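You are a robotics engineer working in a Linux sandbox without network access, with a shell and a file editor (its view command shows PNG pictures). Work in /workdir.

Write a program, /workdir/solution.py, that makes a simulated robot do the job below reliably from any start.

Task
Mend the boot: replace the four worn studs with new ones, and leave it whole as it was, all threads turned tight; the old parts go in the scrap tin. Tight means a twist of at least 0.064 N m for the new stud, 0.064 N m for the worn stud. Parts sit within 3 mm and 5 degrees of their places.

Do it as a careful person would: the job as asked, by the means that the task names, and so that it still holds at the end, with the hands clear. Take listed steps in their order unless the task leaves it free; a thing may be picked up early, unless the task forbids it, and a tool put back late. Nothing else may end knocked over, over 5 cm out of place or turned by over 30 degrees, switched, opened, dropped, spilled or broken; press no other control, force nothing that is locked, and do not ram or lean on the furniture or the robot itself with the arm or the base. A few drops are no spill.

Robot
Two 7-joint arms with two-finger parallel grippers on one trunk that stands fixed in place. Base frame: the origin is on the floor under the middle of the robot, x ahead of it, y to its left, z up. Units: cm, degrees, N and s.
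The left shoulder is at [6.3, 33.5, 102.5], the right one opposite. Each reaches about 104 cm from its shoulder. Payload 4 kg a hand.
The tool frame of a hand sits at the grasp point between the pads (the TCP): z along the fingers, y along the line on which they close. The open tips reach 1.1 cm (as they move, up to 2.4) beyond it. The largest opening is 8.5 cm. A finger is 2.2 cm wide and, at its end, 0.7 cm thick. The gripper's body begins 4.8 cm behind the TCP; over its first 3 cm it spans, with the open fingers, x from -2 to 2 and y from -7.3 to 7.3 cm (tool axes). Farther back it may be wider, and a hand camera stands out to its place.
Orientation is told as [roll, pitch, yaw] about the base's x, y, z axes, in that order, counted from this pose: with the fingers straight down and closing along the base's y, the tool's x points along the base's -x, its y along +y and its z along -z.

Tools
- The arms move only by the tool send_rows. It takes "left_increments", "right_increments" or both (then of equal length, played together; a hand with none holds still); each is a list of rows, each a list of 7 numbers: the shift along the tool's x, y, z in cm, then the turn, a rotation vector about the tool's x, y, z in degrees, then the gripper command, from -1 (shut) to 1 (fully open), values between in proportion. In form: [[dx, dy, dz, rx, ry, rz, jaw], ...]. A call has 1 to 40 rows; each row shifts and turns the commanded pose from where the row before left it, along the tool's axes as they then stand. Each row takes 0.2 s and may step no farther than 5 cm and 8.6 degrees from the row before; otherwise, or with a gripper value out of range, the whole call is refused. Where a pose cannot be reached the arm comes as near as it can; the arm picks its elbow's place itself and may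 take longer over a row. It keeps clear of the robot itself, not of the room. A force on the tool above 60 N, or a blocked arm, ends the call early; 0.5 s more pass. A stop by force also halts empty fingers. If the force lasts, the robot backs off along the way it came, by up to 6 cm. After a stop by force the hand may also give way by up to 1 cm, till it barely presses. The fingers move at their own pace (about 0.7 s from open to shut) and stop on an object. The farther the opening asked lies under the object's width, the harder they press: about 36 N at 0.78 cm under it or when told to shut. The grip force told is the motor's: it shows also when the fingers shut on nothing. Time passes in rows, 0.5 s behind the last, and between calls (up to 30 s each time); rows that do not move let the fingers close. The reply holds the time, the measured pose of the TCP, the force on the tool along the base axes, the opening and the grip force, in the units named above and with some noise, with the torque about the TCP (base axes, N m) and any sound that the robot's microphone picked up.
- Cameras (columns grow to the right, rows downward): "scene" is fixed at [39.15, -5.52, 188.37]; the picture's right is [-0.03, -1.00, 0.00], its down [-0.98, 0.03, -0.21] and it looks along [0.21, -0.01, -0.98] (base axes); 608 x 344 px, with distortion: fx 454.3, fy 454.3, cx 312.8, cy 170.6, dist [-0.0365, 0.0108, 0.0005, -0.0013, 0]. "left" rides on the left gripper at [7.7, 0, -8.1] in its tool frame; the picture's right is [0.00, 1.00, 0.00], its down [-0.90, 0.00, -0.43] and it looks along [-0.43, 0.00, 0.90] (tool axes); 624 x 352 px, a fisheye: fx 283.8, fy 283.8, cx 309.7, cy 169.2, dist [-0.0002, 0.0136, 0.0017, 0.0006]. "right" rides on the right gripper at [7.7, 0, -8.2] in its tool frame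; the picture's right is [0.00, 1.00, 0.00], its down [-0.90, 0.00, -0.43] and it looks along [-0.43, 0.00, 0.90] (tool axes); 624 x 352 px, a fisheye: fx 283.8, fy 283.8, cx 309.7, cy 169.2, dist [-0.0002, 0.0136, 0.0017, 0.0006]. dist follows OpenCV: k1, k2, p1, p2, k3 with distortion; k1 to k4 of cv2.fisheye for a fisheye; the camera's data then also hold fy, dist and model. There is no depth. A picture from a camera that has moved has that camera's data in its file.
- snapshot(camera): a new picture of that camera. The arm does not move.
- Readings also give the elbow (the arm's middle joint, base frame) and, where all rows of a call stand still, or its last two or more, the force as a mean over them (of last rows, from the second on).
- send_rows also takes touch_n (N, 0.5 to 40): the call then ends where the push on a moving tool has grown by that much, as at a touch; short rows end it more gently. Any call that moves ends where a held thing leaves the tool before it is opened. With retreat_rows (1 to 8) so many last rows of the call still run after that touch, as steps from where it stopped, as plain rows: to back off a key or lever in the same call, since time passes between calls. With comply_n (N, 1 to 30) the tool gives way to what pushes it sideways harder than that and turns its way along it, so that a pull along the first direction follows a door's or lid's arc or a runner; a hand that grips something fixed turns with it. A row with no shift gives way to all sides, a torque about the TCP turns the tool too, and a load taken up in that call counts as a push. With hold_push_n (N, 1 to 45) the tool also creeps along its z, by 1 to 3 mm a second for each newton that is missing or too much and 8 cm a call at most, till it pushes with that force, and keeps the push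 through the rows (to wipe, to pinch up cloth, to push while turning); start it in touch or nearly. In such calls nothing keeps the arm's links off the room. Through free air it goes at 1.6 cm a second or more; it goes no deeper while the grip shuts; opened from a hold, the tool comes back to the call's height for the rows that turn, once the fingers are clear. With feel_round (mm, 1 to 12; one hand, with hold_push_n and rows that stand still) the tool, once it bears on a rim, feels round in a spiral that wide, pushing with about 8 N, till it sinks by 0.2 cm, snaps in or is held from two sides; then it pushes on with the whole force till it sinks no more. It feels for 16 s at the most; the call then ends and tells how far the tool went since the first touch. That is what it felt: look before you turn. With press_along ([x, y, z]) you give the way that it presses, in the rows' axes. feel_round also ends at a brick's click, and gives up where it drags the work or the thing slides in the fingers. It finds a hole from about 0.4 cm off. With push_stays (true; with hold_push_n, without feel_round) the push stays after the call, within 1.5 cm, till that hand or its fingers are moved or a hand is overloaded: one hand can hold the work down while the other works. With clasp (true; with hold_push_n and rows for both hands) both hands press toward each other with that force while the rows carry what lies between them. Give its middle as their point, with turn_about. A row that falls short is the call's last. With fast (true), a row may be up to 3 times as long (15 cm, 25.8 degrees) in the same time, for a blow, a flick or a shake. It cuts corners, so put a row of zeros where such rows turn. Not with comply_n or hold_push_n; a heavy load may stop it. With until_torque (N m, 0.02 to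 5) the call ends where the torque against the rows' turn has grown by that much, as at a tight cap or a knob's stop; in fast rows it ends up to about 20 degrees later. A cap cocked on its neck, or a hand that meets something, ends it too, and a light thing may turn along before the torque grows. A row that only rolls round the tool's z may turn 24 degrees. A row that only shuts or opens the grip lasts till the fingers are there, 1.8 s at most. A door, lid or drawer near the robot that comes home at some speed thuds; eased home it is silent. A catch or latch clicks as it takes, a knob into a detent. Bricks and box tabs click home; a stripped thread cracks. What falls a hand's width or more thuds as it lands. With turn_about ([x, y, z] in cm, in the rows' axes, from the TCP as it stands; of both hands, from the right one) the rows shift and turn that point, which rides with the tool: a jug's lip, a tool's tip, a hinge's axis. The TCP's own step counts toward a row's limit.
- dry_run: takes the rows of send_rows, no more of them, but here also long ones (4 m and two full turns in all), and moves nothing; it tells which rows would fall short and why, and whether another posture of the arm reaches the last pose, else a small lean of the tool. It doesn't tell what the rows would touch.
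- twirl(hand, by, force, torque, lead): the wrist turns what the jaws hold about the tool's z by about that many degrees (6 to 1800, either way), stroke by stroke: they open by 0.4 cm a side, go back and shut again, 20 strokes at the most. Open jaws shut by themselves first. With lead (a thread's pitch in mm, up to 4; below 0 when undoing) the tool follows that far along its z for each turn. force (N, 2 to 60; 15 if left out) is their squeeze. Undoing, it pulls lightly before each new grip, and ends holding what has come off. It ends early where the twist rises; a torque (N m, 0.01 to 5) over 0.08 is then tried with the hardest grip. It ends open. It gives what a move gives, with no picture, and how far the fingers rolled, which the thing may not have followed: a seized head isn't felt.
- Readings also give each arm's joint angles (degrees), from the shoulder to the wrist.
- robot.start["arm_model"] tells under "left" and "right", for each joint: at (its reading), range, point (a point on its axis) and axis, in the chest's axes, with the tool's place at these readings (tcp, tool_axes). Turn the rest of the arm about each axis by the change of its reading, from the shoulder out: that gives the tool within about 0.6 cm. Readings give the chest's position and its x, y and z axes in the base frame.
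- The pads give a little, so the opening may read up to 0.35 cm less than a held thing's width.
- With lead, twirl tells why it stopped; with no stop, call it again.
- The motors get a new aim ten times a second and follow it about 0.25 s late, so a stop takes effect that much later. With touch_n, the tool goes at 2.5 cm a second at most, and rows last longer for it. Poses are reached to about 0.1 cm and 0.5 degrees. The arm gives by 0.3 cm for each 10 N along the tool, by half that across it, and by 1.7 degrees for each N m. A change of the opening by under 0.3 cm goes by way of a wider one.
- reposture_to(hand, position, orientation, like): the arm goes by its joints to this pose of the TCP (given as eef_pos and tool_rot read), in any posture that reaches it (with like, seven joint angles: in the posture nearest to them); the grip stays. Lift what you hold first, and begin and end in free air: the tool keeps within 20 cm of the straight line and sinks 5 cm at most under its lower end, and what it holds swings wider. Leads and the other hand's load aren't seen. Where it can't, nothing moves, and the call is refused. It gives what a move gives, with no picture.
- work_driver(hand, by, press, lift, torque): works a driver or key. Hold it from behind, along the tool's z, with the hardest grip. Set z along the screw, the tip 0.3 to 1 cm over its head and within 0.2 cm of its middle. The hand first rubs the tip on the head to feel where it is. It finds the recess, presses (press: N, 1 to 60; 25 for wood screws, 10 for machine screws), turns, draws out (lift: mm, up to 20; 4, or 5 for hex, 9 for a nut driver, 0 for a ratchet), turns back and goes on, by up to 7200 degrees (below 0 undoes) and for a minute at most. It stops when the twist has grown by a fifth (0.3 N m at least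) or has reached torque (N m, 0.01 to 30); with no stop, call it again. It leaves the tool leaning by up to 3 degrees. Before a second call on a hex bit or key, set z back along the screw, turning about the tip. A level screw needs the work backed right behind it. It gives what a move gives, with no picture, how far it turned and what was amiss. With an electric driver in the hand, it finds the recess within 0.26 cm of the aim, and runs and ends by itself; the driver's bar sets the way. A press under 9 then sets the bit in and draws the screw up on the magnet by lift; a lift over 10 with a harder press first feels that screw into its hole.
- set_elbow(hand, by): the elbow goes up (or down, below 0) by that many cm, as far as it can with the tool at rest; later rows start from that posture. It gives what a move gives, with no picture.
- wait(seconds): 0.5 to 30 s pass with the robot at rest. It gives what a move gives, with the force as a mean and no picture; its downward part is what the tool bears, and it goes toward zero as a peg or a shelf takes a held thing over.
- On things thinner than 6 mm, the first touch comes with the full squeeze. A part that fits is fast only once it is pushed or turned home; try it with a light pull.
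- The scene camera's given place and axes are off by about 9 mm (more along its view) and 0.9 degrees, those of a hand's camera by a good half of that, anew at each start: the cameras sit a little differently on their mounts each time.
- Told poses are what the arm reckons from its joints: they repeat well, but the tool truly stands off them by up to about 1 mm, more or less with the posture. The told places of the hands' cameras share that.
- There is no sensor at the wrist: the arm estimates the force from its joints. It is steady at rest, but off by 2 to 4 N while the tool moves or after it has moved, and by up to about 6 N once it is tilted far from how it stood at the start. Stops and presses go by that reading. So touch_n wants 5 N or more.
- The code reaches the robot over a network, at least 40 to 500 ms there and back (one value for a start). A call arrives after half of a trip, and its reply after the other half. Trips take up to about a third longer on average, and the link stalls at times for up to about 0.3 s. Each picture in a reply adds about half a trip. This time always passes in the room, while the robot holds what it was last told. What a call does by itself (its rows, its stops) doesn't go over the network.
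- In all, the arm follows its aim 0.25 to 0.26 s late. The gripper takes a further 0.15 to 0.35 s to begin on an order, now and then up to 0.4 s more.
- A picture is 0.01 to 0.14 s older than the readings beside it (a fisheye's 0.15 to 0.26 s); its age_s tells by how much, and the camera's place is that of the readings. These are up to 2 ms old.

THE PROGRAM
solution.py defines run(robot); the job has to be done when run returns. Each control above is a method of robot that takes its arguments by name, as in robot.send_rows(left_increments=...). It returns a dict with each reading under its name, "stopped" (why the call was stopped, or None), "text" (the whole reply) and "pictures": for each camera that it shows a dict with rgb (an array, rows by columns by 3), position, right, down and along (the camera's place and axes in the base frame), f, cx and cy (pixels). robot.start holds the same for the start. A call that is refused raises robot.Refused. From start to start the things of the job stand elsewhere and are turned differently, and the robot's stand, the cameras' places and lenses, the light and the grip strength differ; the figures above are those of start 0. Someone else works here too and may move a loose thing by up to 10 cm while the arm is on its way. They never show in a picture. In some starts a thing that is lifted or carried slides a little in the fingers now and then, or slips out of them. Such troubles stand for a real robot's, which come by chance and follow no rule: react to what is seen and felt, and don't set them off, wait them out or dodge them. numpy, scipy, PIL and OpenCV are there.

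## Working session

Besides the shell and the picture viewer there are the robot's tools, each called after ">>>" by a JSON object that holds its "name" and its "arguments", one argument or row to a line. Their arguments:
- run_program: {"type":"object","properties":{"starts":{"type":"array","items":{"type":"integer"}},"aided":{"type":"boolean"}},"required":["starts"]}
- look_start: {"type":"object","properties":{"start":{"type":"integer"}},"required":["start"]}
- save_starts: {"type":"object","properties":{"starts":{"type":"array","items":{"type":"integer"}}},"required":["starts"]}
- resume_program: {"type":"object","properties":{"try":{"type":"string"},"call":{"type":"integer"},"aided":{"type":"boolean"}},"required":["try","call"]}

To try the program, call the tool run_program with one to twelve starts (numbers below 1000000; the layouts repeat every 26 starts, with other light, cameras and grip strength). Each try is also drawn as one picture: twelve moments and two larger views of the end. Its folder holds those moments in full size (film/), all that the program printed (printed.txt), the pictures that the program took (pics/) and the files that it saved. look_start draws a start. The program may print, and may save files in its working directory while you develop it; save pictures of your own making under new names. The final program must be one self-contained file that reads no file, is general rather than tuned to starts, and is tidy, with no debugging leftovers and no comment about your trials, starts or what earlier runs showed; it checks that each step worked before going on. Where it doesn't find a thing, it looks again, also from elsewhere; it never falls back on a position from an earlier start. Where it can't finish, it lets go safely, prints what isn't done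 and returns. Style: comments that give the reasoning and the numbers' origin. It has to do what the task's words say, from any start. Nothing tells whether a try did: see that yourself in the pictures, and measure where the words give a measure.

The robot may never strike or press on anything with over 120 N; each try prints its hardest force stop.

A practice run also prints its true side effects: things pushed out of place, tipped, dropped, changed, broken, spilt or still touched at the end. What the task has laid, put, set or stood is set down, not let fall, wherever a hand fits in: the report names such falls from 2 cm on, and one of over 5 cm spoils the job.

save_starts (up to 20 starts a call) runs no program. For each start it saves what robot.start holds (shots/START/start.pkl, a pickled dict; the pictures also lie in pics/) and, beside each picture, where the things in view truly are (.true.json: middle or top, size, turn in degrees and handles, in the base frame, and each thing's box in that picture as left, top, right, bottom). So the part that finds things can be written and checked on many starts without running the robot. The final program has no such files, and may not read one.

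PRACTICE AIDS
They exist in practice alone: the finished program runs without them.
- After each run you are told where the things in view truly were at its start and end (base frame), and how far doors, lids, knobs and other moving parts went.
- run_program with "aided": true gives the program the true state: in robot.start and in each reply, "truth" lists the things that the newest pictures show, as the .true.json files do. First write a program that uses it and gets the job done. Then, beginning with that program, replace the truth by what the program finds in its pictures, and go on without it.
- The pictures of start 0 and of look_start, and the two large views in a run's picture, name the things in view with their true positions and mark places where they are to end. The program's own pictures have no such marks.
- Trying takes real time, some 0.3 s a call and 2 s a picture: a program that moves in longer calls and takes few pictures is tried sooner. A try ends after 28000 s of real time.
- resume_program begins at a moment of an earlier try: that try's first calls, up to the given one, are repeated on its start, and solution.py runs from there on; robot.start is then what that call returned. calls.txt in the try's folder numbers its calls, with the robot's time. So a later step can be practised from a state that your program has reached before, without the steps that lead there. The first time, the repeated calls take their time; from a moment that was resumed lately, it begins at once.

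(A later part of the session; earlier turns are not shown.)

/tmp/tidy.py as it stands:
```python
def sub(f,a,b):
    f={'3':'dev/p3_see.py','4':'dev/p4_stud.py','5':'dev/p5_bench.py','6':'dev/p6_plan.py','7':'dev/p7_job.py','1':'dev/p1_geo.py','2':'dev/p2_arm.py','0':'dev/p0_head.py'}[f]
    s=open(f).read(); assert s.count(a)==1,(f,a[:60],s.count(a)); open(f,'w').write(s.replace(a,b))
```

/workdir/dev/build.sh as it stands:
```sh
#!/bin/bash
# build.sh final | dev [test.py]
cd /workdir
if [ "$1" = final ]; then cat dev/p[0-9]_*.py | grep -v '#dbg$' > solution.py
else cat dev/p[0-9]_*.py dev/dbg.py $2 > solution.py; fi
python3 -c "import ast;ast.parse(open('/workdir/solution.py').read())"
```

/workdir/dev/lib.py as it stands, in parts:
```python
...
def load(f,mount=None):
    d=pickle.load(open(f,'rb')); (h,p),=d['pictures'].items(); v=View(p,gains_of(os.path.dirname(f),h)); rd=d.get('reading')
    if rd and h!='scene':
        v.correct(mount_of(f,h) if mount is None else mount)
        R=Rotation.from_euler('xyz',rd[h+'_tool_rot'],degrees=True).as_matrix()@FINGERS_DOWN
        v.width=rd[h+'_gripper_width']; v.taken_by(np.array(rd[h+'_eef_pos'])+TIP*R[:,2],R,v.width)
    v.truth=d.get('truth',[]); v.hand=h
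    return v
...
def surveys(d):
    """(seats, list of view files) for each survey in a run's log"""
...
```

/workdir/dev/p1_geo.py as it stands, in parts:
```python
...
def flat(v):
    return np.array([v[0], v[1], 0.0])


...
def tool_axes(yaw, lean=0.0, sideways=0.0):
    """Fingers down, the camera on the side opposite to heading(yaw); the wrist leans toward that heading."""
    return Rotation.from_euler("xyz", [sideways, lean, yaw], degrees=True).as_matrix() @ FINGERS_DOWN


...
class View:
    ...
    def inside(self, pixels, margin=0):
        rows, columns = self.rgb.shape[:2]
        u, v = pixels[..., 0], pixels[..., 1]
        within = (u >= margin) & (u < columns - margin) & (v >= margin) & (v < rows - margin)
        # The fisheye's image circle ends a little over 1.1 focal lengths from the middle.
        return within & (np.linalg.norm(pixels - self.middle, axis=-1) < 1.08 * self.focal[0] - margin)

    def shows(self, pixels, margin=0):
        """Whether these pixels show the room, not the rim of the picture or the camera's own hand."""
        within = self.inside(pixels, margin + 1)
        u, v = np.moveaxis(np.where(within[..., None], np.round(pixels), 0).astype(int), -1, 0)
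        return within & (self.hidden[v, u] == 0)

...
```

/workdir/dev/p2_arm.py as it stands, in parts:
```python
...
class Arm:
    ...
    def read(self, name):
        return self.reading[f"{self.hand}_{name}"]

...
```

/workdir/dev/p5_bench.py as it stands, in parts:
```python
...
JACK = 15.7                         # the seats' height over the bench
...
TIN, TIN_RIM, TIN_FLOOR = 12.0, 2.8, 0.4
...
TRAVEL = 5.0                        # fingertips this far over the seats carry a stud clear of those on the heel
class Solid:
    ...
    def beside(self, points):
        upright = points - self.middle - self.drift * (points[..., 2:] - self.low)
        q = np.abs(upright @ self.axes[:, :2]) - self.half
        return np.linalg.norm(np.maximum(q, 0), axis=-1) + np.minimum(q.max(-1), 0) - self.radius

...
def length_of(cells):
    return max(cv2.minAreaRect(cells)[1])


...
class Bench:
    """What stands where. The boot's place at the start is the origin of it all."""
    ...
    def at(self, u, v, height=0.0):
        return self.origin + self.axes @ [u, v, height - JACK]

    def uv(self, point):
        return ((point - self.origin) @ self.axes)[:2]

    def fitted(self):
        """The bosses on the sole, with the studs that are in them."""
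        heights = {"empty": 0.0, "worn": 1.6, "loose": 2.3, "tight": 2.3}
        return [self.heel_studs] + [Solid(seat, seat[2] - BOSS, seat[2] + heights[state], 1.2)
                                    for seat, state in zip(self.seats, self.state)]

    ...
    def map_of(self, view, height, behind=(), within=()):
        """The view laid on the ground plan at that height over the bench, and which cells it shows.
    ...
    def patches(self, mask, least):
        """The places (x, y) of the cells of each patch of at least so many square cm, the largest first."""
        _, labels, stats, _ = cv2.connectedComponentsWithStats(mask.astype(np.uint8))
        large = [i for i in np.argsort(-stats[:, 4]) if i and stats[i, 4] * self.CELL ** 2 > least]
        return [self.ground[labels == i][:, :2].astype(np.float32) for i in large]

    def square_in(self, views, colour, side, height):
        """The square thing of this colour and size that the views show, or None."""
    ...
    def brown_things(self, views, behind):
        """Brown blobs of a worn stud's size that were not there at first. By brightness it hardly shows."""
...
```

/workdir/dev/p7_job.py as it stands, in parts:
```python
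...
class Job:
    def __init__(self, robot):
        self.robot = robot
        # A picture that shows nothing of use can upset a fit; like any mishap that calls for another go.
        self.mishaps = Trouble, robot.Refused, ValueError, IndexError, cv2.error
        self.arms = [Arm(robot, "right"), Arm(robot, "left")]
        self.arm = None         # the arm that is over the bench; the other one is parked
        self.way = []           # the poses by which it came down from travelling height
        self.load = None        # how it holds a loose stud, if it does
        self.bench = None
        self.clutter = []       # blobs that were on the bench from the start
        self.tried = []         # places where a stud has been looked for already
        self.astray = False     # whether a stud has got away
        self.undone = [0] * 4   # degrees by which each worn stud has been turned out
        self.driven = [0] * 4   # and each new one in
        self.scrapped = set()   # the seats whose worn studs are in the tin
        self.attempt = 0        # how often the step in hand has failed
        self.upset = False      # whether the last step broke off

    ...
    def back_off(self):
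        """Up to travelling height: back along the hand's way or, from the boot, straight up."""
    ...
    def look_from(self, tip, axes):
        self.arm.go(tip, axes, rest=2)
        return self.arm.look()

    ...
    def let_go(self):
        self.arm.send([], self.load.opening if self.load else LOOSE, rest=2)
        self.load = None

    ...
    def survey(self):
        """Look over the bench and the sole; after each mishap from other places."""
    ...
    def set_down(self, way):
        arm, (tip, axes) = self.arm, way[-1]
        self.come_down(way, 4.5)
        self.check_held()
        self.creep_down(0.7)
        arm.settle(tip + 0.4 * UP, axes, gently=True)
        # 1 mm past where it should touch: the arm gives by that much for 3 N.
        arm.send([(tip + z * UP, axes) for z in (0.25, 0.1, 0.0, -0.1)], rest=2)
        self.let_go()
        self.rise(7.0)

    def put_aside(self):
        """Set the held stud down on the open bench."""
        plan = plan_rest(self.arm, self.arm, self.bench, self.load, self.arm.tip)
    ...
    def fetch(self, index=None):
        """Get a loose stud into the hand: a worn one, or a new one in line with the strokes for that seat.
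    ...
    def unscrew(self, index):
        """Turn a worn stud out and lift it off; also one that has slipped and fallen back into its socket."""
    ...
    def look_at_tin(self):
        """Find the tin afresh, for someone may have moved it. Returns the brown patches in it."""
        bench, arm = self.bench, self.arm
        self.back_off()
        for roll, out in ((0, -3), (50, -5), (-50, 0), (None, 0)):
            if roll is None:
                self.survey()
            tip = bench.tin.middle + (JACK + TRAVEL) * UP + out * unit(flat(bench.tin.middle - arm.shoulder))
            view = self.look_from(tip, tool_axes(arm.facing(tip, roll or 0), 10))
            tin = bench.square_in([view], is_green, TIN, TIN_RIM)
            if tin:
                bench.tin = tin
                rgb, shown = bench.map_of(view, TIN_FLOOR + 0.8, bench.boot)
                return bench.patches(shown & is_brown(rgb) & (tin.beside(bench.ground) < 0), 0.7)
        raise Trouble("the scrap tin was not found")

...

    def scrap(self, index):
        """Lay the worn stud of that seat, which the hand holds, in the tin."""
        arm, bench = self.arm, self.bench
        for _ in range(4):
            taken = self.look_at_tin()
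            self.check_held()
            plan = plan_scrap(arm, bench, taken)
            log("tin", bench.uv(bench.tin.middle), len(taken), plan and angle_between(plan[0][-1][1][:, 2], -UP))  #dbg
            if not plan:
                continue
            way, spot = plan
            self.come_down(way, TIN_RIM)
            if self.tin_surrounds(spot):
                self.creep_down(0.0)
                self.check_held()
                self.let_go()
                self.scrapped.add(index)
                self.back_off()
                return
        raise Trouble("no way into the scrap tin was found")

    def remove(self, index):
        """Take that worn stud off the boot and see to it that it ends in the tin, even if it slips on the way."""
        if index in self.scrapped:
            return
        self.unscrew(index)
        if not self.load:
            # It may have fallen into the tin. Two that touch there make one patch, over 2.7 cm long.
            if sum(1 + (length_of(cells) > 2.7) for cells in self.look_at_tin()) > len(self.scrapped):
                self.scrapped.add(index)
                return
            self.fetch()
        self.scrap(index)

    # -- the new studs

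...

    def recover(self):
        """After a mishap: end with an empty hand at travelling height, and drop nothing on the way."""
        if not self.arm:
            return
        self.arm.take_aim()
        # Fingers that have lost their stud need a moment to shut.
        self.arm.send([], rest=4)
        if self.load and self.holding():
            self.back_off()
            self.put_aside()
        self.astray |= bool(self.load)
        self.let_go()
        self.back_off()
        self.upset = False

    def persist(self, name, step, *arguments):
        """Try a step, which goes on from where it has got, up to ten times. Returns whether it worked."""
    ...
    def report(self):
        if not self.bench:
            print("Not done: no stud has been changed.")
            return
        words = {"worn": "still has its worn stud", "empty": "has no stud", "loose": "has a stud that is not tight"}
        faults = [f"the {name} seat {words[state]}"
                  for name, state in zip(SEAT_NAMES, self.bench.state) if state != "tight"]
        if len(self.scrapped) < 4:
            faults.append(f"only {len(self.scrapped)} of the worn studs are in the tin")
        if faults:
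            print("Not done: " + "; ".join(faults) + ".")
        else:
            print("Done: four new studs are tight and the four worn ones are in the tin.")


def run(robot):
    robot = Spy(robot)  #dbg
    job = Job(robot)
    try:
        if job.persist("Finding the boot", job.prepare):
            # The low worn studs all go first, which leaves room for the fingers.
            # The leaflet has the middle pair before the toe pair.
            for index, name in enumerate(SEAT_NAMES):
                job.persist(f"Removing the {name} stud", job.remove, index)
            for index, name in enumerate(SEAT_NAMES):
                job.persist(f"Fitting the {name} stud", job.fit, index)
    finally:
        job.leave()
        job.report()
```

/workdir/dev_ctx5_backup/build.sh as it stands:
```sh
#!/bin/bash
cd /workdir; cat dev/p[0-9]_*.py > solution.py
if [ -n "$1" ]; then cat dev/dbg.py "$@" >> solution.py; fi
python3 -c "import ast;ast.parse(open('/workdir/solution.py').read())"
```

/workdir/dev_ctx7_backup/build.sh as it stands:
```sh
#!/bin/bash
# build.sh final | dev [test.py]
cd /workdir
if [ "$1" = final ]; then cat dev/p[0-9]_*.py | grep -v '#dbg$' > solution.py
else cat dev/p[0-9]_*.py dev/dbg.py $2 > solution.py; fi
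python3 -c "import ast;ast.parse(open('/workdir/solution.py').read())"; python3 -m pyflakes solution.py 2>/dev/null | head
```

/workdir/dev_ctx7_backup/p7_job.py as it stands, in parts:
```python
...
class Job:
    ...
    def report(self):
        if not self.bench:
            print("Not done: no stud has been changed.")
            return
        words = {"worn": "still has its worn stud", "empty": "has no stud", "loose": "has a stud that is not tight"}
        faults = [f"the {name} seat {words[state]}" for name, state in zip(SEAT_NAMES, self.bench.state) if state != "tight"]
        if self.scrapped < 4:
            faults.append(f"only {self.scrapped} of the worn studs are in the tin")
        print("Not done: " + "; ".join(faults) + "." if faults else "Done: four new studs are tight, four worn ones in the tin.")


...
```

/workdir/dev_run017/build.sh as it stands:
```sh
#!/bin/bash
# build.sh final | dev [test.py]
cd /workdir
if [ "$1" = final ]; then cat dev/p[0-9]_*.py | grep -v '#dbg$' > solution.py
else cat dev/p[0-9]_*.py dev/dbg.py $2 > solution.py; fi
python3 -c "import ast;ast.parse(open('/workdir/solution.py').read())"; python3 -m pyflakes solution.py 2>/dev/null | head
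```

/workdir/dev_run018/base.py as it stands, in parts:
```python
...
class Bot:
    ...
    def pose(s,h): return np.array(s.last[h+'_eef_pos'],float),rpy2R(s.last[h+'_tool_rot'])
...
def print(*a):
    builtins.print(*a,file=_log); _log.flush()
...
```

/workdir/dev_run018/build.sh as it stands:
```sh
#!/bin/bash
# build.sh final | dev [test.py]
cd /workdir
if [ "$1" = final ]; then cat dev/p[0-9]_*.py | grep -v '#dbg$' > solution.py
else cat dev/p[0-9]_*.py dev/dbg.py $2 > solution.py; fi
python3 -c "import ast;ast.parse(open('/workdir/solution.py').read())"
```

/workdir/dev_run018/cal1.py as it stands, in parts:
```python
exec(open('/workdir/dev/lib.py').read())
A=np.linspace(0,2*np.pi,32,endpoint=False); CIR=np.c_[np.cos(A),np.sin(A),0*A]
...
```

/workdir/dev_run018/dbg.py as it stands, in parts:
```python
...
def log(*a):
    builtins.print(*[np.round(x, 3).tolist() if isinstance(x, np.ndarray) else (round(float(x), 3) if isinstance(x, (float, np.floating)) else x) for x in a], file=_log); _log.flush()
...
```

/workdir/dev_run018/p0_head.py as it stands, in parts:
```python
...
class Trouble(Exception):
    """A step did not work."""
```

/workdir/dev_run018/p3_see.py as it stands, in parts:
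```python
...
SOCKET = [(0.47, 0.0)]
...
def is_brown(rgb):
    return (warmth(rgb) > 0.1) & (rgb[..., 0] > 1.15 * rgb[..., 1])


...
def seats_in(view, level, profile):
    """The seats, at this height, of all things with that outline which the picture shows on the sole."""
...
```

View /workdir/start0/pics/000_right.png

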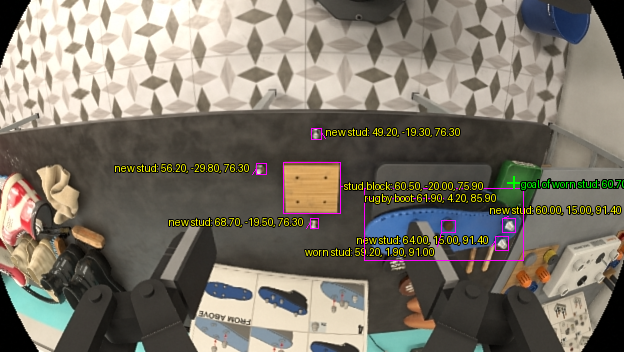

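```bash
cd /workdir; python3 - <<'EOF'
import json,glob,collections
c=collections.Counter(); ex={}
for f in glob.glob('shots/10*/pics/*.true.json'):
    j=json.load(open(f))
    for k in j: c['key '+k]+=1
    for t in j['things']:
        key=(t['name'],tuple(sorted(t))); c[key]+=1; ex[key]=t
for k,v in c.items(): print(v,k if isinstance(k,str) else ex[k])
EOF
grep -h '^placed\|^out\|^twirled 40' runs/016_start13/log.txt | sed 's/.*\] \(\[(\[[^)]*)\]\)$/\1/' | cut -c1-120 | tail -12
```

```text
303 key time_s
303 key things
1586 {'name': 'new stud', 'centre': [64.0, 10.0, 91.4], 'size': [1.8, 1.8, 2.6], 'yaw': -90.0, 'tilt': 0, 'foot_top_z': [90.0, 92.7], 'box': [253, 250, 265, 266]}
969 {'name': 'worn stud', 'centre': [64.3, -8.7, 91.0], 'size': [1.8, 1.8, 1.7], 'yaw': -90.0, 'tilt': 0, 'foot_top_z': [90.2, 91.8], 'box': [144, 243, 157, 255]}
303 {'name': 'scrap tin', 'top': [60.5, 24.2, 75.4], 'size': [11.4, 11.4], 'yaw': -89.0}
297 {'name': 'rugby boot', 'centre': [61.9, -0.8, 85.9], 'size': [31.2, 10.0, 9.4], 'yaw': -90.0, 'tilt': 0, 'foot_top_z': [81.1, 90.7], 'box': [112, 187, 293, 263]}
223 {'name': 'new stud', 'centre': [73.6, -19.0, 76.3], 'size': [1.8, 1.8, 2.6], 'yaw': 40.0, 'tilt': 0, 'foot_top_z': [75.0, 77.6]}
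243 {'name': 'worn stud', 'centre': [64.8, -3.1, 91.0], 'size': [1.8, 1.8, 1.7], 'yaw': -90.0, 'tilt': 0, 'foot_top_z': [90.1, 91.8]}
123 {'name': 'stud block', 'centre': [60.5, -25.0, 75.9], 'size': [10.4, 10.4, 1.8], 'yaw': -90.0, 'tilt': 0, 'foot_top_z': [75.0, 76.8], 'box': [92, 159, 143, 207]}
195 {'name': 'iron boot jack', 'centre': [62.0, 1.0, 82.0], 'size': [27.0, 14.0, 14.1], 'yaw': -90.0, 'tilt': 0, 'foot_top_z': [75.0, 89.1], 'box': [158, 158, 295, 222]}
24 {'name': 'canvas white lid', 'centre': [80.0, -4.0, 76.4], 'size': [7.6, 7.5, 1.1], 'yaw': -105.0, 'tilt': 0, 'foot_top_z': [75.9, 77.0], 'box': [246, 225, 288, 260]}
15 {'name': 'black polish lid', 'centre': [60.1, 54.4, 76.4], 'size': [7.6, 7.5, 1.1], 'yaw': -35.0, 'tilt': 0, 'foot_top_z': [75.9, 77.0], 'box': [361, 175, 400, 212]}
3 {'name': 'brown polish lid', 'centre': [55.2, 72.1, 76.4], 'size': [7.6, 7.5, 1.1], 'yaw': -15.0, 'tilt': 0, 'foot_top_z': [75.9, 77.0], 'box': [360, 133, 405, 178]}
9 {'name': 'canvas white lid', 'centre': [52.3, 60.8, 76.4], 'size': [7.6, 7.5, 1.1], 'yaw': -60.0, 'tilt': 0, 'foot_top_z': [75.9, 77.0]}
3 {'name': 'black polish lid', 'centre': [60.1, 54.4, 76.4], 'size': [7.6, 7.5, 1.1], 'yaw': -35.0, 'tilt': 0, 'foot_top_z': [75.9, 77.0]}
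168 {'name': 'scrap tin', 'centre': [60.5, 24.2, 76.4], 'size': [12.0, 12.0, 2.8], 'yaw': -89.0, 'tilt': 0, 'foot_top_z': [75.0, 77.8], 'box': [313, 157, 380, 219]}
17 {'name': 'black polish dauber', 'centre': [81.2, 8.0, 76.4], 'size': [14.3, 3.6, 2.9], 'yaw': 10.0, 'tilt': 0, 'foot_top_z': [75.0, 77.9], 'box': [317, 213, 340, 272]}
4 {'name': 'black polish dauber', 'centre': [51.8, 70.2, 76.4], 'size': [14.3, 3.6, 2.9], 'yaw': 55.0, 'tilt': 0, 'foot_top_z': [75.0, 77.9]}
1 {'name': 'black polish tin', 'centre': [60.1, 54.4, 75.8], 'size': [7.0, 7.0, 1.6], 'yaw': -35.0, 'tilt': 0, 'foot_top_z': [75.0, 76.6], 'box': [327, 203, 352, 209]}
2 {'name': 'black polish tin', 'centre': [60.1, 54.4, 75.8], 'size': [7.0, 7.0, 1.6], 'yaw': -35.0, 'tilt': 0, 'foot_top_z': [75.0, 76.6]}
3 {'name': 'white-bristled dauber', 'centre': [76.3, 19.0, 76.4], 'size': [14.3, 3.6, 2.9], 'yaw': 5.0, 'tilt': 0, 'foot_top_z': [75.0, 77.9], 'box': [336, 237, 358, 290]}
out 0 2160 1.76 [([56.9, 4.2, 85.9], -88.0, 0)]
out 1 2160 1.76 [([56.9, 4.1, 85.9], -88.0, 0)]
```

```bash
cd /workdir; cat > /tmp/e.py <<'EOF'
exec(''.join(open('/tmp/tidy.py').readlines()[:3]))
sub('7','''    def scrap(self, index):
        """Lay the worn stud of that seat, which the hand holds, in the tin."""
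''','''    def count_in_tin(self):
        """How many worn studs the tin shows. Each covers 1.5 to 2.1 square cm; those that touch make one patch."""
        return sum(max(1, round(len(cells) * Bench.CELL ** 2 / 1.8)) for cells in self.look_at_tin())

    def scrap(self):
        """Lay the worn stud that the hand holds in the tin."""
''')
sub('7','''                self.let_go()
                self.scrapped.add(index)
                self.back_off()
                return
''','''                self.let_go()
                return
''')
sub('7','''        if index in self.scrapped:
            return
        self.unscrew(index)
        if not self.load:
            # It may have fallen into the tin. Two that touch there make one patch, over 2.7 cm long.
            if sum(1 + (length_of(cells) > 2.7) for cells in self.look_at_tin()) > len(self.scrapped):
                self.scrapped.add(index)
                return
            self.fetch()
        self.scrap(index)
''','''        self.unscrew(index)
        # One that has slipped may have fallen into the tin.
        if not self.load and self.count_in_tin() <= self.scrapped:
            self.fetch()
        if self.load:
            self.scrap()
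            if self.count_in_tin() <= self.scrapped:
                raise Trouble("the worn stud is not seen in the tin")
        self.scrapped += 1
''')
sub('7','''        self.scrapped = set()   # the seats whose worn studs are in the tin
''','''        self.scrapped = 0       # how many worn studs are in the tin
''')
sub('7','''        if len(self.scrapped) < 4:
            faults.append(f"only {len(self.scrapped)} of the worn studs are in the tin")
''','''        if self.scrapped < 4:
            faults.append(f"only {self.scrapped} of the worn studs are in the tin")
''')
sub('7','''    def recover(self):
''','''    def last_look(self):
        """A seat that shows its socket has no stud, whatever was felt."""
        bench = self.bench
        self.back_off()
        view = self.look_from(bench.at(-4, -3, JACK + TRAVEL + 1), tool_axes(bench.yaw - 90))
        for socket, index in itertools.product(seats_in(view, bench.origin[2], SOCKET), range(4)):
            if np.linalg.norm(flat(socket - bench.seats[index])) < 0.7:
                bench.state[index] = "empty"

    def recover(self):
''')
sub('7','''                job.persist(f"Fitting the {name} stud", job.fit, index)
''','''                job.persist(f"Fitting the {name} stud", job.fit, index)
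            job.persist("Looking the boot over", job.last_look)
''')
EOF
python3 /tmp/e.py; cat > /tmp/last2.py <<'EOF'
exec(open('/workdir/dev/lib.py').read())
import collections
def one(d):
    S=surveys(d); B=Bench(S[0][0]); C=collections.Counter()
    states=[]; st=['worn']*4; k=0
    for l in open(d+'/log.txt'):
        if l.startswith('out'): st[int(l.split()[1])]='empty'
        if l.startswith('twirled 40') and k<4 and 'asked' in l: st[k]='tight'; k+=1
        if l.startswith('survey'): states.append(list(st))
    counts=[]
    for (seats,F),st in list(zip(S,states))[1:]:
        V=[load(f) for f in F]
        v=min(V,key=lambda v:np.linalg.norm(v.tip-B.at(-4,-3,JACK+TRAVEL+1)))
        so=seats_in(v,B.origin[2],SOCKET)
        for seat,s in zip(B.seats,st): C[s,any(np.linalg.norm(flat(x-seat))<.7 for x in so)]+=1
        v=min(V,key=lambda v:np.linalg.norm(v.tip-B.at(-28,-2,JACK+TRAVEL+1)))
        tin=B.square_in([v],is_green,TIN,TIN_RIM)
        if tin and 'worn' not in st:
            rgb,sh=B.map_of(v,TIN_FLOOR+.8,B.boot); inside=tin.beside(B.ground)<0
            P=B.patches(sh&is_brown(rgb)&inside,0.7); n=sum(max(1,round(len(c)*B.CELL**2/1.8)) for c in P)
            C['count',n]+=1
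            if n!=4: counts.append(('+'.join(f"{len(c)*B.CELL**2:.1f}" for c in P),round((sh&inside).sum()/inside.sum(),2)))
    if counts: print(d[-4:],counts)
    return C
from multiprocessing import Pool
with Pool(2) as p: print(sum(p.imap(one,sorted(glob.glob('runs/024_*'))+sorted(glob.glob('runs/01[78]_*'))),collections.Counter()))
EOF
time python3 /tmp/last2.py
```

```text
1011 [('1.8+1.8+1.0', np.float64(0.71))]
1087 [('1.7+1.6+0.9', np.float64(0.79)), ('1.7+1.4+1.0', np.float64(0.79)), ('1.7+1.7+1.1', np.float64(0.79)), ('1.7+1.6+0.7', np.float64(0.79))]
t101 [('1.9+1.8', np.float64(0.73))]
Counter({('empty', True): 397, ('tight', False): 235, ('count', 4): 146, ('count', 3): 5, ('worn', False): 4, ('count', 2): 1})
real	0m25.529s
user	0m47.039s
sys	0m2.465s
```

```bash
cd /workdir; cat > /tmp/e.py <<'EOF'
exec(''.join(open('/tmp/tidy.py').readlines()[:3]))
sub('7','''        for roll, out in ((0, -3), (50, -5), (-50, 0), (None, 0)):
            if roll is None:
''','''        # The fingers may hide a part of it, so each new attempt begins with another pose.
        poses = [(0, -3), (0, -9), (50, -5), (-50, 0)]
        for roll, out in poses[self.attempt % 4:] + [(None, 0)]:
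            if roll is None:
''')
EOF
python3 /tmp/e.py; cat > /tmp/w.py <<'EOF'
exec(open('/workdir/dev/lib.py').read())
def one(d):
    S=surveys(d); B=Bench(S[0][0]); out=[]
    for seats,F in S[:4]:
        V=[load(f) for f in F]
        if B.tin is None: B.survey(V); continue
        large=B.boot+B.fitted()+list(filter(None,(B.tin,B.block,B.leaflet)))
        out+=[B.uv(b.place).round().astype(int).tolist() for b in B.brown_things(V,large)]
    return d[-4:],out
from multiprocessing import Pool
with Pool(2) as p: print([r for r in p.imap(one,sorted(glob.glob('runs/024_*'))+sorted(glob.glob('runs/01[78]_*'))) if r[1]])
EOF
time python3 /tmp/w.py; sed -n '/def look_at_tin/,/# -- the new studs/p' dev/p7_job.py; cat dev/t_inject.py
```

```text
[('t120', [[-18, 33]])]
    def look_at_tin(self):
        """Find the tin afresh, for someone may have moved it. Returns the brown patches in it."""
        bench, arm = self.bench, self.arm
        self.back_off()
        # The fingers may hide a part of it, so each new attempt begins with another pose.
        poses = [(0, -3), (0, -9), (50, -5), (-50, 0)]
        for roll, out in poses[self.attempt % 4:] + [(None, 0)]:
            if roll is None:
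                self.survey()
            tip = bench.tin.middle + (JACK + TRAVEL) * UP + out * unit(flat(bench.tin.middle - arm.shoulder))
            view = self.look_from(tip, tool_axes(arm.facing(tip, roll or 0), 10))
            tin = bench.square_in([view], is_green, TIN, TIN_RIM)
            if tin:
                bench.tin = tin
                rgb, shown = bench.map_of(view, TIN_FLOOR + 0.8, bench.boot)
                return bench.patches(shown & is_brown(rgb) & (tin.beside(bench.ground) < 0), 0.7)
        raise Trouble("the scrap tin was not found")

    def tin_surrounds(self, spot):
        """Whether the tin is still round that spot. Its floor may glare, so the outline of its green is what counts."""
        rgb, shown = self.bench.map_of(self.arm.look(), TIN_RIM / 2)
        green = self.bench.patches(is_green(rgb) & shown, 3)
        return bool(green) and cv2.pointPolygonTest(cv2.convexHull(np.vstack(green)), spot[:2].tolist(), True) > 1

    def count_in_tin(self):
        """How many worn studs the tin shows. Each covers 1.5 to 2.1 square cm; those that touch make one patch."""
        return sum(max(1, round(len(cells) * Bench.CELL ** 2 / 1.8)) for cells in self.look_at_tin())

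    def scrap(self):
        """Lay the worn stud that the hand holds in the tin."""
        arm, bench = self.arm, self.bench
        for _ in range(4):
            taken = self.look_at_tin()
            self.check_held()
            plan = plan_scrap(arm, bench, taken)
            log("tin", bench.uv(bench.tin.middle), len(taken), plan and angle_between(plan[0][-1][1][:, 2], -UP))  #dbg
            if not plan:
                continue
            way, spot = plan
            self.come_down(way, TIN_RIM)
            if self.tin_surrounds(spot):
                self.creep_down(0.0)
                self.check_held()
                self.let_go()
                return
        raise Trouble("no way into the scrap tin was found")

    def remove(self, index):
        """Take that worn stud off the boot and see to it that it ends in the tin, even if it slips on the way."""
        self.unscrew(index)
        # One that has slipped may have fallen into the tin.
        if not self.load and self.count_in_tin() <= self.scrapped:
            self.fetch()
        if self.load:
            self.scrap()
            if self.count_in_tin() <= self.scrapped:
                raise Trouble("the worn stud is not seen in the tin")
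        self.scrapped += 1

    # -- the new studs

def run(robot):
    robot = Spy(robot); job = Job(robot)
    rng = np.random.default_rng(int(abs(robot.start['left_eef_pos'][0] * 100)))
    drops = {'worn': 0, 'new': 0}
    def drop(where):
        arm = job.arm; job.back_off(); tip, axes = arm.aim
        if where is not None:
            tip = job.bench.at(*where, JACK + TRAVEL); arm.go(tip, tool_axes(arm.facing(tip)))
        arm.send([], LOOSE, rest=4); arm.look()
        log('INJECT', where, [(n, job.bench.uv(np.array(c)).round(1).tolist(), c[2], t) for n, c, y, t in robot.near(arm.tip, r=40) if t > 10 or c[2] < 80 and n == 'worn'])
        raise Trouble('injected')
    scrap0 = Job.scrap
    def scrap(self):
        if drops['worn'] == self.scrapped:
            drops['worn'] += 1
            drop(None if self.scrapped == 0 else (rng.uniform(-22, -5), rng.choice([-7.5, 6])))
        scrap0(self)
    Job.scrap = scrap
    fetch0 = Job.fetch
    def fetch(self, index=None):
        s = fetch0(self, index)
        if index is not None and not drops['new']:
            drops['new'] = 1
            drop((-2.8, -2.7) if rng.uniform() < .5 else (rng.uniform(9, 22), rng.uniform(-6, 6)))
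        return s
    Job.fetch = fetch
    try:
        if job.persist("Finding the boot", job.prepare):
            for index in (0, 1):
                job.persist("Removing", job.remove, index)
            job.persist("Fitting", job.fit, 0)
    finally:
        job.leave(); log('END', job.bench and job.bench.state, job.scrapped, robot.last['clock'])
real	1m11.863s
user	2m3.156s
sys	0m15.234s
```

```bash
cd /workdir; dev/build.sh dev dev/t_inject.py
```

```text
(no output)
```

>>> {"name": "run_program", "arguments": {
  "starts": [112,106,21,11,122,8],
  "aided": true
}}

```text
start 112: the program ran to its end; ended at 1228 s after 643 calls; force stops 0; side effects: stud worn1 was dropped, not set down; picture: runs/025_start112/film.png
truly, at the start (base frame, cm): new stud middle [77.0, -36.5, 76.3], turned -45.0 degrees; new stud middle [78.1, -25.6, 76.3], turned -154.0 degrees; new stud middle [72.4, -20.6, 76.3], turned 57.0 degrees; new stud middle [53.3, -13.8, 76.3], turned -142.0 degrees; new stud middle [65.0, 5.0, 91.4], turned -90.0 degrees; new stud middle [69.0, 5.0, 91.4], turned -90.0 degrees; worn stud middle [64.2, -8.1, 91.0], turned -90.0 degrees; worn stud middle [69.8, -8.1, 91.0], turned -90.0 degrees; worn stud middle [64.3, -13.7, 91.0], turned -90.0 degrees; worn stud middle [69.3, -13.7, 91.0], turned -90.0 degrees; scrap tin top [67.3, 18.6, 75.4], turned -84.0 degrees; rugby boot middle [66.9, -5.8, 85.9], turned -90.0 degrees; scrap tin middle [67.3, 18.6, 76.4], turned -84.0 degrees; iron boot jack middle [67.0, -4.0, 82.0], turned -90.0 degrees; stud block middle [65.5, -30.0, 75.9], turned -90.0 degrees
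truly, at the end (base frame, cm): new stud middle [77.0, -36.5, 76.3], turned -45.0 degrees; new stud middle [64.2, -8.1, 91.4], turned -157.0 degrees; new stud middle [72.4, -20.6, 76.3], turned 57.0 degrees; new stud middle [53.3, -13.8, 76.3], turned -142.0 degrees; new stud middle [65.3, 4.9, 91.4], turned -92.0 degrees; new stud middle [69.3, 4.8, 91.4], turned -92.0 degrees; worn stud middle [64.7, 18.5, 76.2], turned 136.0 degrees; worn stud middle [15.9, -4.0, 5.4], turned 92.0 degrees; worn stud middle [64.1, -13.7, 91.0], turned -92.0 degrees; worn stud middle [69.1, -13.9, 91.0], turned -92.0 degrees; scrap tin top [67.3, 18.6, 75.4], turned -84.0 degrees
Removing: injected
Removing: injected
Removing: no loose worn stud was found
Removing: no loose worn stud was found
Removing: no loose worn stud was found
Removing: no loose worn stud was found
Removing: no loose worn stud was found
Removing: no loose worn stud was found
Removing: no loose worn stud was found
Removing: no loose worn stud was found
Removing: no loose worn stud was found
Fitting: injected

start 106: the program ran to its end; ended at 1283 s after 664 calls; force stops 0; side effects: stud worn1 on the floor; stud worn1 was dropped, not set down; picture: runs/025_start106/film.png
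truly, at the start (base frame, cm): new stud middle [58.9, -15.3, 76.3], turned -168.0 degrees; new stud middle [56.9, -33.9, 76.3], turned 76.0 degrees; new stud middle [53.6, -24.3, 76.3], turned 104.0 degrees; new stud middle [72.1, -18.1, 76.3], turned -59.0 degrees; new stud middle [65.0, 10.0, 91.4], turned -90.0 degrees; new stud middle [69.0, 10.0, 91.4], turned -90.0 degrees; worn stud middle [64.2, -3.1, 91.0], turned -90.0 degrees; worn stud middle [69.8, -3.1, 91.0], turned -90.0 degrees; worn stud middle [64.3, -8.7, 91.0], turned -90.0 degrees; worn stud middle [69.3, -8.7, 91.0], turned -90.0 degrees; scrap tin top [67.7, 23.0, 75.4], turned -91.0 degrees; rugby boot middle [66.9, -0.8, 85.9], turned -90.0 degrees
truly, at the end (base frame, cm): new stud middle [64.2, -3.1, 91.4], turned -108.0 degrees; new stud middle [56.9, -33.9, 76.3], turned 76.0 degrees; new stud middle [53.6, -24.3, 76.3], turned 104.0 degrees; new stud middle [72.1, -18.1, 76.3], turned -59.0 degrees; new stud middle [65.4, 9.9, 91.4], turned -92.0 degrees; new stud middle [69.4, 9.8, 91.4], turned -92.0 degrees; worn stud middle [70.6, 22.8, 76.2], turned 160.0 degrees; worn stud middle [64.2, -8.7, 91.0], turned -92.0 degrees; worn stud middle [69.2, -8.9, 91.0], turned -92.0 degrees; scrap tin top [67.7, 23.0, 75.4], turned -91.0 degrees
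Removing: injected
Removing: injected
Removing: no loose worn stud was found
Removing: no loose worn stud was found
Removing: no loose worn stud was found
Removing: no loose worn stud was found
Removing: no loose worn stud was found
Removing: no loose worn stud was found
Removing: no worn stud is there
Removing: no loose worn stud was found
Removing: no loose worn stud was found
Fitting: there is no stud between the fingers
Fitting: injected

start 21: the program ran to its end; ended at 1305 s after 585 calls; force stops 0; side effects: stud worn0 on the floor; stud worn0 was dropped, not set down; picture: runs/025_start21/film.png
truly, at the start (base frame, cm): new stud middle [55.4, -0.1, 76.3], turned 57.0 degrees; new stud middle [79.6, -18.8, 76.3], turned -74.0 degrees; new stud middle [63.2, -36.9, 76.3], turned 112.0 degrees; new stud middle [54.7, -32.4, 76.3], turned -35.0 degrees; new stud middle [65.0, 10.0, 91.4], turned -90.0 degrees; new stud middle [69.0, 10.0, 91.4], turned -90.0 degrees; worn stud middle [64.2, -3.1, 91.0], turned -90.0 degrees; worn stud middle [69.8, -3.1, 91.0], turned -90.0 degrees; worn stud middle [64.3, -8.7, 91.0], turned -90.0 degrees; worn stud middle [69.3, -8.7, 91.0], turned -90.0 degrees; scrap tin top [62.1, 22.4, 75.4], turned -86.0 degrees; rugby boot middle [66.9, -0.8, 85.9], turned -90.0 degrees; scrap tin middle [62.1, 22.4, 76.4], turned -86.0 degrees; iron boot jack middle [67.0, 1.0, 82.0], turned -90.0 degrees
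truly, at the end (base frame, cm): new stud middle [64.1, -3.2, 91.4], turned 162.0 degrees; new stud middle [71.6, -19.2, 76.3], turned 157.0 degrees; new stud middle [63.2, -36.9, 76.3], turned 112.0 degrees; new stud middle [54.7, -32.4, 76.3], turned -35.0 degrees; new stud middle [65.1, 9.9, 91.4], turned -91.0 degrees; new stud middle [69.1, 9.9, 91.4], turned -91.0 degrees; worn stud middle [59.5, 22.2, 76.2], turned -118.0 degrees; worn stud middle [64.1, -8.8, 91.0], turned -91.0 degrees; worn stud middle [69.1, -8.8, 91.0], turned -91.0 degrees; scrap tin top [62.1, 22.4, 75.4], turned -86.0 degrees
Removing: injected
Removing: no loose worn stud was found
Removing: no loose worn stud was found
Removing: no loose worn stud was found
Removing: no loose worn stud was found
Removing: no worn stud is there
Removing: no loose worn stud was found
Removing: no loose worn stud was found
Removing: no loose worn stud was found
Removing: no loose worn stud was found
Fitting: injected

start 11: the program ran to its end; ended at 1351 s after 630 calls; force stops 0; side effects: stud worn1 was dropped, not set down; picture: runs/025_start11/film.png
truly, at the start (base frame, cm): new stud middle [71.3, -20.6, 76.3], turned 6.0 degrees; new stud middle [70.5, -15.1, 76.3], turned -43.0 degrees; new stud middle [71.6, -5.7, 76.3], turned -68.0 degrees; new stud middle [51.4, -7.3, 76.3], turned 120.0 degrees; new stud middle [60.0, 20.0, 91.4], turned -90.0 degrees; new stud middle [64.0, 20.0, 91.4], turned -90.0 degrees; worn stud middle [59.2, 6.9, 91.0], turned -90.0 degrees; worn stud middle [64.8, 6.9, 91.0], turned -90.0 degrees; worn stud middle [59.3, 1.3, 91.0], turned -90.0 degrees; worn stud middle [64.3, 1.3, 91.0], turned -90.0 degrees; scrap tin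 top [64.0, 33.7, 75.4], turned -88.0 degrees; rugby boot middle [61.9, 9.2, 85.9], turned -90.0 degrees; stud block middle [60.5, -15.0, 75.9], turned -90.0 degrees
truly, at the end (base frame, cm): new stud middle [71.3, -20.6, 76.3], turned 6.0 degrees; new stud middle [70.5, -15.1, 76.3], turned -43.0 degrees; new stud middle [59.2, 6.9, 91.4], turned 114.0 degrees; new stud middle [60.4, 19.9, 91.4], turned -92.0 degrees; new stud middle [64.4, 19.8, 91.4], turned -92.0 degrees; worn stud middle [62.1, 33.6, 76.2], turned 145.0 degrees; worn stud middle [59.1, 1.2, 91.0], turned -92.0 degrees; worn stud middle [64.1, 1.1, 91.0], turned -92.0 degrees; scrap tin top [64.0, 33.7, 75.4], turned -88.0 degrees
Removing: injected
Removing: injected
Removing: no way to the stud is clear
Removing: no way to the stud is clear
Removing: no way to the stud is clear
Removing: no worn stud is there
Removing: no way to the stud is clear
Removing: no way to the stud is clear
Removing: no worn stud is there
Removing: no way to the stud is clear
Removing: no way to the stud is clear
Fitting: injected

start 122: the program ran to its end; ended at 813 s after 374 calls; force stops 0; side effects: none; picture: runs/025_start122/film.png
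truly, at the start (base frame, cm): new stud middle [59.4, 43.7, 76.3], turned -90.0 degrees; new stud middle [42.8, 29.8, 76.3], turned 150.0 degrees; new stud middle [55.8, 47.7, 76.3], turned -142.0 degrees; new stud middle [63.4, 41.7, 76.3], turned -128.0 degrees; new stud middle [35.3, 49.5, 91.4], turned -45.0 degrees; new stud middle [38.2, 52.3, 91.4], turned -45.0 degrees; worn stud middle [44.0, 39.7, 91.0], turned -45.0 degrees; worn stud middle [48.0, 43.6, 91.0], turned -45.0 degrees; worn stud middle [48.1, 35.8, 91.0], turned -45.0 degrees; worn stud middle [51.6, 39.3, 91.0], turned -45.0 degrees; scrap tin top [28.5, 60.3, 75.4], turned -48.0 degrees; rugby boot middle [44.3, 43.3, 85.9], turned -45.0 degrees; iron boot jack middle [43.1, 44.5, 82.0], turned -45.0 degrees; canvas white lid middle [52.3, 60.8, 76.4], turned -60.0 degrees; scrap tin middle [28.5, 60.3, 76.4], turned -48.0 degrees; black polish lid middle [60.1, 54.4, 76.4], turned -35.0 degrees
truly, at the end (base frame, cm): new stud middle [47.2, 29.5, 75.8], turned -46.0 degrees; new stud middle [42.8, 29.8, 76.3], turned 150.0 degrees; new stud middle [55.8, 47.7, 76.3], turned -142.0 degrees; new stud middle [44.0, 39.7, 91.5], turned 99.0 degrees; new stud middle [35.6, 49.9, 91.4], turned -47.0 degrees; new stud middle [38.5, 52.6, 91.4], turned -47.0 degrees; worn stud middle [28.6, 60.6, 76.2], turned -123.0 degrees; worn stud middle [25.0, 60.6, 76.2], turned -162.0 degrees; worn stud middle [47.9, 35.7, 91.0], turned -47.0 degrees; worn stud middle [51.5, 39.1, 91.0], turned -47.0 degrees; scrap tin top [28.5, 60.3, 75.4], turned -48.0 degrees; rugby boot middle [44.4, 43.3, 85.9], turned -47.0 degrees; scrap tin middle [28.5, 60.3, 76.4], turned -48.0 degrees
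Removing: injected
Removing: injected
Fitting: injected
Fitting: the left hand did not get there (stopped in row 3 (left hand): the held thing left the tool; the commanded pose is now the measured one)

start 8: the program ran to its end; ended at 1125 s after 569 calls; force stops 0; side effects: stud worn1 was dropped, not set down; picture: runs/025_start8/film.png
truly, at the start (base frame, cm): new stud middle [77.0, -36.5, 76.3], turned -45.0 degrees; new stud middle [78.1, -25.6, 76.3], turned -154.0 degrees; new stud middle [72.4, -20.6, 76.3], turned 57.0 degrees; new stud middle [53.3, -13.8, 76.3], turned -142.0 degrees; new stud middle [65.0, 5.0, 91.4], turned -90.0 degrees; new stud middle [69.0, 5.0, 91.4], turned -90.0 degrees; worn stud middle [64.2, -8.1, 91.0], turned -90.0 degrees; worn stud middle [69.8, -8.1, 91.0], turned -90.0 degrees; worn stud middle [64.3, -13.7, 91.0], turned -90.0 degrees; worn stud middle [69.3, -13.7, 91.0], turned -90.0 degrees; scrap tin top [67.3, 18.6, 75.4], turned -84.0 degrees; rugby boot middle [66.9, -5.8, 85.9], turned -90.0 degrees; iron boot jack middle [67.0, -4.0, 82.0], turned -90.0 degrees; scrap tin middle [67.3, 18.6, 76.4], turned -84.0 degrees
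truly, at the end (base frame, cm): new stud middle [77.0, -36.5, 76.3], turned -45.0 degrees; new stud middle [64.2, -8.3, 91.4], turned -99.0 degrees; new stud middle [72.4, -20.6, 76.3], turned 57.0 degrees; new stud middle [53.3, -13.8, 76.3], turned -142.0 degrees; new stud middle [65.4, 4.8, 91.4], turned -92.0 degrees; new stud middle [69.4, 4.6, 91.4], turned -92.0 degrees; worn stud middle [64.5, 18.2, 76.2], turned 136.0 degrees; worn stud middle [64.1, -13.9, 91.0], turned -92.0 degrees; worn stud middle [69.1, -14.1, 91.0], turned -92.0 degrees; scrap tin top [67.3, 18.6, 75.4], turned -84.0 degrees
Removing: injected
Removing: injected
Removing: no loose worn stud was found
Removing: no loose worn stud was found
Removing: no loose worn stud was found
Removing: no loose worn stud was found
Removing: no loose worn stud was found
Removing: no loose worn stud was found
Removing: no worn stud is there
Removing: no loose worn stud was found
Removing: no loose worn stud was found
Fitting: injected
```

```bash
cd /workdir; for s in 112 106 21 11 122 8; do echo == $s; grep -h 'INJECT\|^pick\|^END' runs/025_start$s/log.txt | cut -c1-200; grep -h -o "thud[^']*" runs/025_start$s/log.txt | head -5 | cut -c1-60 | tr '\n' ';'; echo; done; grep -v '^#' runs/025_start11/log.txt | grep '^survey\|^seen' | sed -n 3,9p | cut -c1-170
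```

```text
== 112
INJECT None []
INJECT (-6.6514637296188805, np.float64(-7.5)) [('worn', [-29.4, -2.0], 76.2, 34)]
pick right [14.779, 11.14] -3.0 0 0.45 0.0 False 2.0
pick right [32.869, -2.78] 0.0 0 0.3 0.0 True 2.0
INJECT (-2.8, -2.7) [('new ', [-4.9, -0.4], 90.9, 104), ('worn', [-29.4, -2.0], 76.2, 34)]
pick right [-5.023, 0.055] 105.0 0 0.45 105.0 False 0.287
pick right [32.67, -2.737] -69.0 0 0.299 -36.0 False 1.019
pick right [32.829, -3.085] -18.0 0 0.45 0.0 False 2.0
pick right [33.077, -3.037] 0.0 0 0.3 0.0 True 2.0
END ['tight', 'empty', 'worn', 'worn'] 1 1228.1
thud, thud;
== 106
INJECT None []
INJECT (-5.663479602857034, np.float64(-7.5)) [('worn', [-28.7, 4.1], 76.2, 0)]
pick right [9.416, -8.059] 18.0 0 0.45 0.0 False 1.033
pick right [4.907, -12.547] -72.0 0 0.345 -36.0 False 2.0
pick right [33.031, -3.21] -18.0 0 0.45 0.0 False 2.0
pick right [33.195, -3.099] 0.0 0 0.3 0.0 True 2.0
INJECT (-2.8, -2.7) [('worn', [-28.7, 4.1], 76.2, 0)]
pick right [-2.732, -2.972] 0.0 0 0.3 0.0 True 0.218
END ['tight', 'empty', 'worn', 'worn'] 1 1282.7
thud, thud, thud;thud;
== 21
INJECT None []
pick right [12.978, 12.691] -6.0 0 0.45 0.0 False 2.0
pick right [39.104, -2.944] 0.0 0 0.3 0.0 True 2.0
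INJECT (9.843626694809794, 5.0229838713455734) [('new ', [13.3, 4.7], 76.3, 173)]
pick right [-5.869, -11.516] 0.0 0 0.3 0.0 True 0.277
END ['tight', 'empty', 'worn', 'worn'] 1 1305.0
thud, thud;thud;
== 11
INJECT None []
INJECT (-15.932160825231936, np.float64(6.0)) [('worn', [-29.5, 0.1], 76.2, 0), ('worn', [-15.8, 5.9], 77.4, 0)]
pick left [11.446, -10.643] 0.0 0 0.3 0.0 True 1.145
INJECT (12.57377042462299, 1.030428047421272) [('new ', [9.4, -6.6], 75.8, 104), ('worn', [-15.8, 5.9], 77.4, 0)]
pick left [9.304, -6.352] -69.0 0 0.299 -36.0 False 0.378
pick left [-20.973, -12.221] -18.0 0 0.45 0.0 False 2.0
pick left [-20.995, -11.913] 0.0 0 0.3 0.0 True 0.97
END ['tight', 'empty', 'worn', 'worn'] 1 1350.6
thud;thud;
== 122
INJECT None []
INJECT (-20.321186122100933, np.float64(6.0)) [('worn', [-28.5, 1.0], 76.2, 0), ('worn', [-36.4, 12.6], 75.8, 180)]
pick left [-36.304, 12.617] 0.0 0 0.8 0.0 True 2.0
pick left [5.126, 11.072] 0.0 0 0.3 0.0 True 0.397
INJECT (13.663516736496769, -2.306548141982198) [('new ', [6.7, -7.9], 75.8, 104)]
pick left [6.447, -8.116] 117.0 16 0.1 105.0 False 0.143
pick left [9.404, 12.437] 0.0 0 0.3 0.0 True 1.3
END ['tight', 'empty', 'worn', 'worn'] 2 812.4
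thud;thud;
== 8
INJECT None []
INJECT (-19.292019354060987, np.float64(-7.5)) [('worn', [-29.2, -2.5], 76.2, 34)]
pick right [14.758, 11.184] -3.0 0 0.45 0.0 False 2.0
pick right [33.006, -2.843] 0.0 0 0.3 0.0 True 2.0
INJECT (-2.8, -2.7) [('worn', [-29.2, -2.5], 76.2, 34)]
pick right [-2.501, -2.517] 0.0 0 0.3 0.0 True 1.756
END ['tight', 'empty', 'worn', 'worn'] 1 1124.7
thud, thud;
survey 8 2.8n@25,9 2.5n@10,10 2.5n@19,9 2.4n@11,-11 1.8w@-16,6 1.1n@-21,-3 0.9n@7,2 0.5n@2,-8 True True True
survey 8 2.8n@25,9 2.7n@10,10 2.6n@19,9 2.3n@11,-11 1.8w@-17,6 0.7n@7,-3 0.6n@7,0 0.5n@38,-16 True True True
survey 8 2.9n@25,9 2.7n@10,10 2.7n@19,9 2.5n@11,-11 1.8w@-17,6 1.8w@-38,13 0.6n@-10,15 0.6n@7,2 True True True
survey 8 2.9n@25,9 2.6n@10,10 2.6n@19,9 2.2n@11,-11 1.8w@-16,6 1.1n@-21,-3 0.9n@7,2 0.5n@2,-8 True True True
survey 8 2.8n@19,9 2.8n@25,9 2.6n@10,10 2.3n@11,-11 1.8w@-16,6 0.7n@-21,-3 0.6n@7,0 0.5n@2,-8 True True True
survey 8 2.9n@25,9 2.7n@19,9 2.7n@10,10 2.2n@11,-11 1.8w@-17,6 0.6n@8,-3 0.5n@8,2 0.5n@42,-16 True True True
survey 8 2.8n@25,9 2.6n@10,10 2.5n@19,9 2.2n@11,-11 1.8w@-16,6 1.2n@-20,-3 0.9n@7,2 0.5n@1,-8 True True True
```

```bash
cd /workdir && cat dev/build.sh && dev/build.sh final && wc solution.py && grep -n "dbg\|log(\|Spy" solution.py; awk 'length>120' solution.py | head; python -c "import ast,sys; ast.parse(open('solution.py').read())"; python -m pyflakes solution.py 2>&1 | head
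```

```text
#!/bin/bash
# build.sh final | dev [test.py]
cd /workdir
if [ "$1" = final ]; then cat dev/p[0-9]_*.py | grep -v '#dbg$' > solution.py
else cat dev/p[0-9]_*.py dev/dbg.py $2 > solution.py; fi
python3 -c "import ast;ast.parse(open('/workdir/solution.py').read())"
 1894 12687 96135 solution.py
python3.13: No module named pyflakes
```

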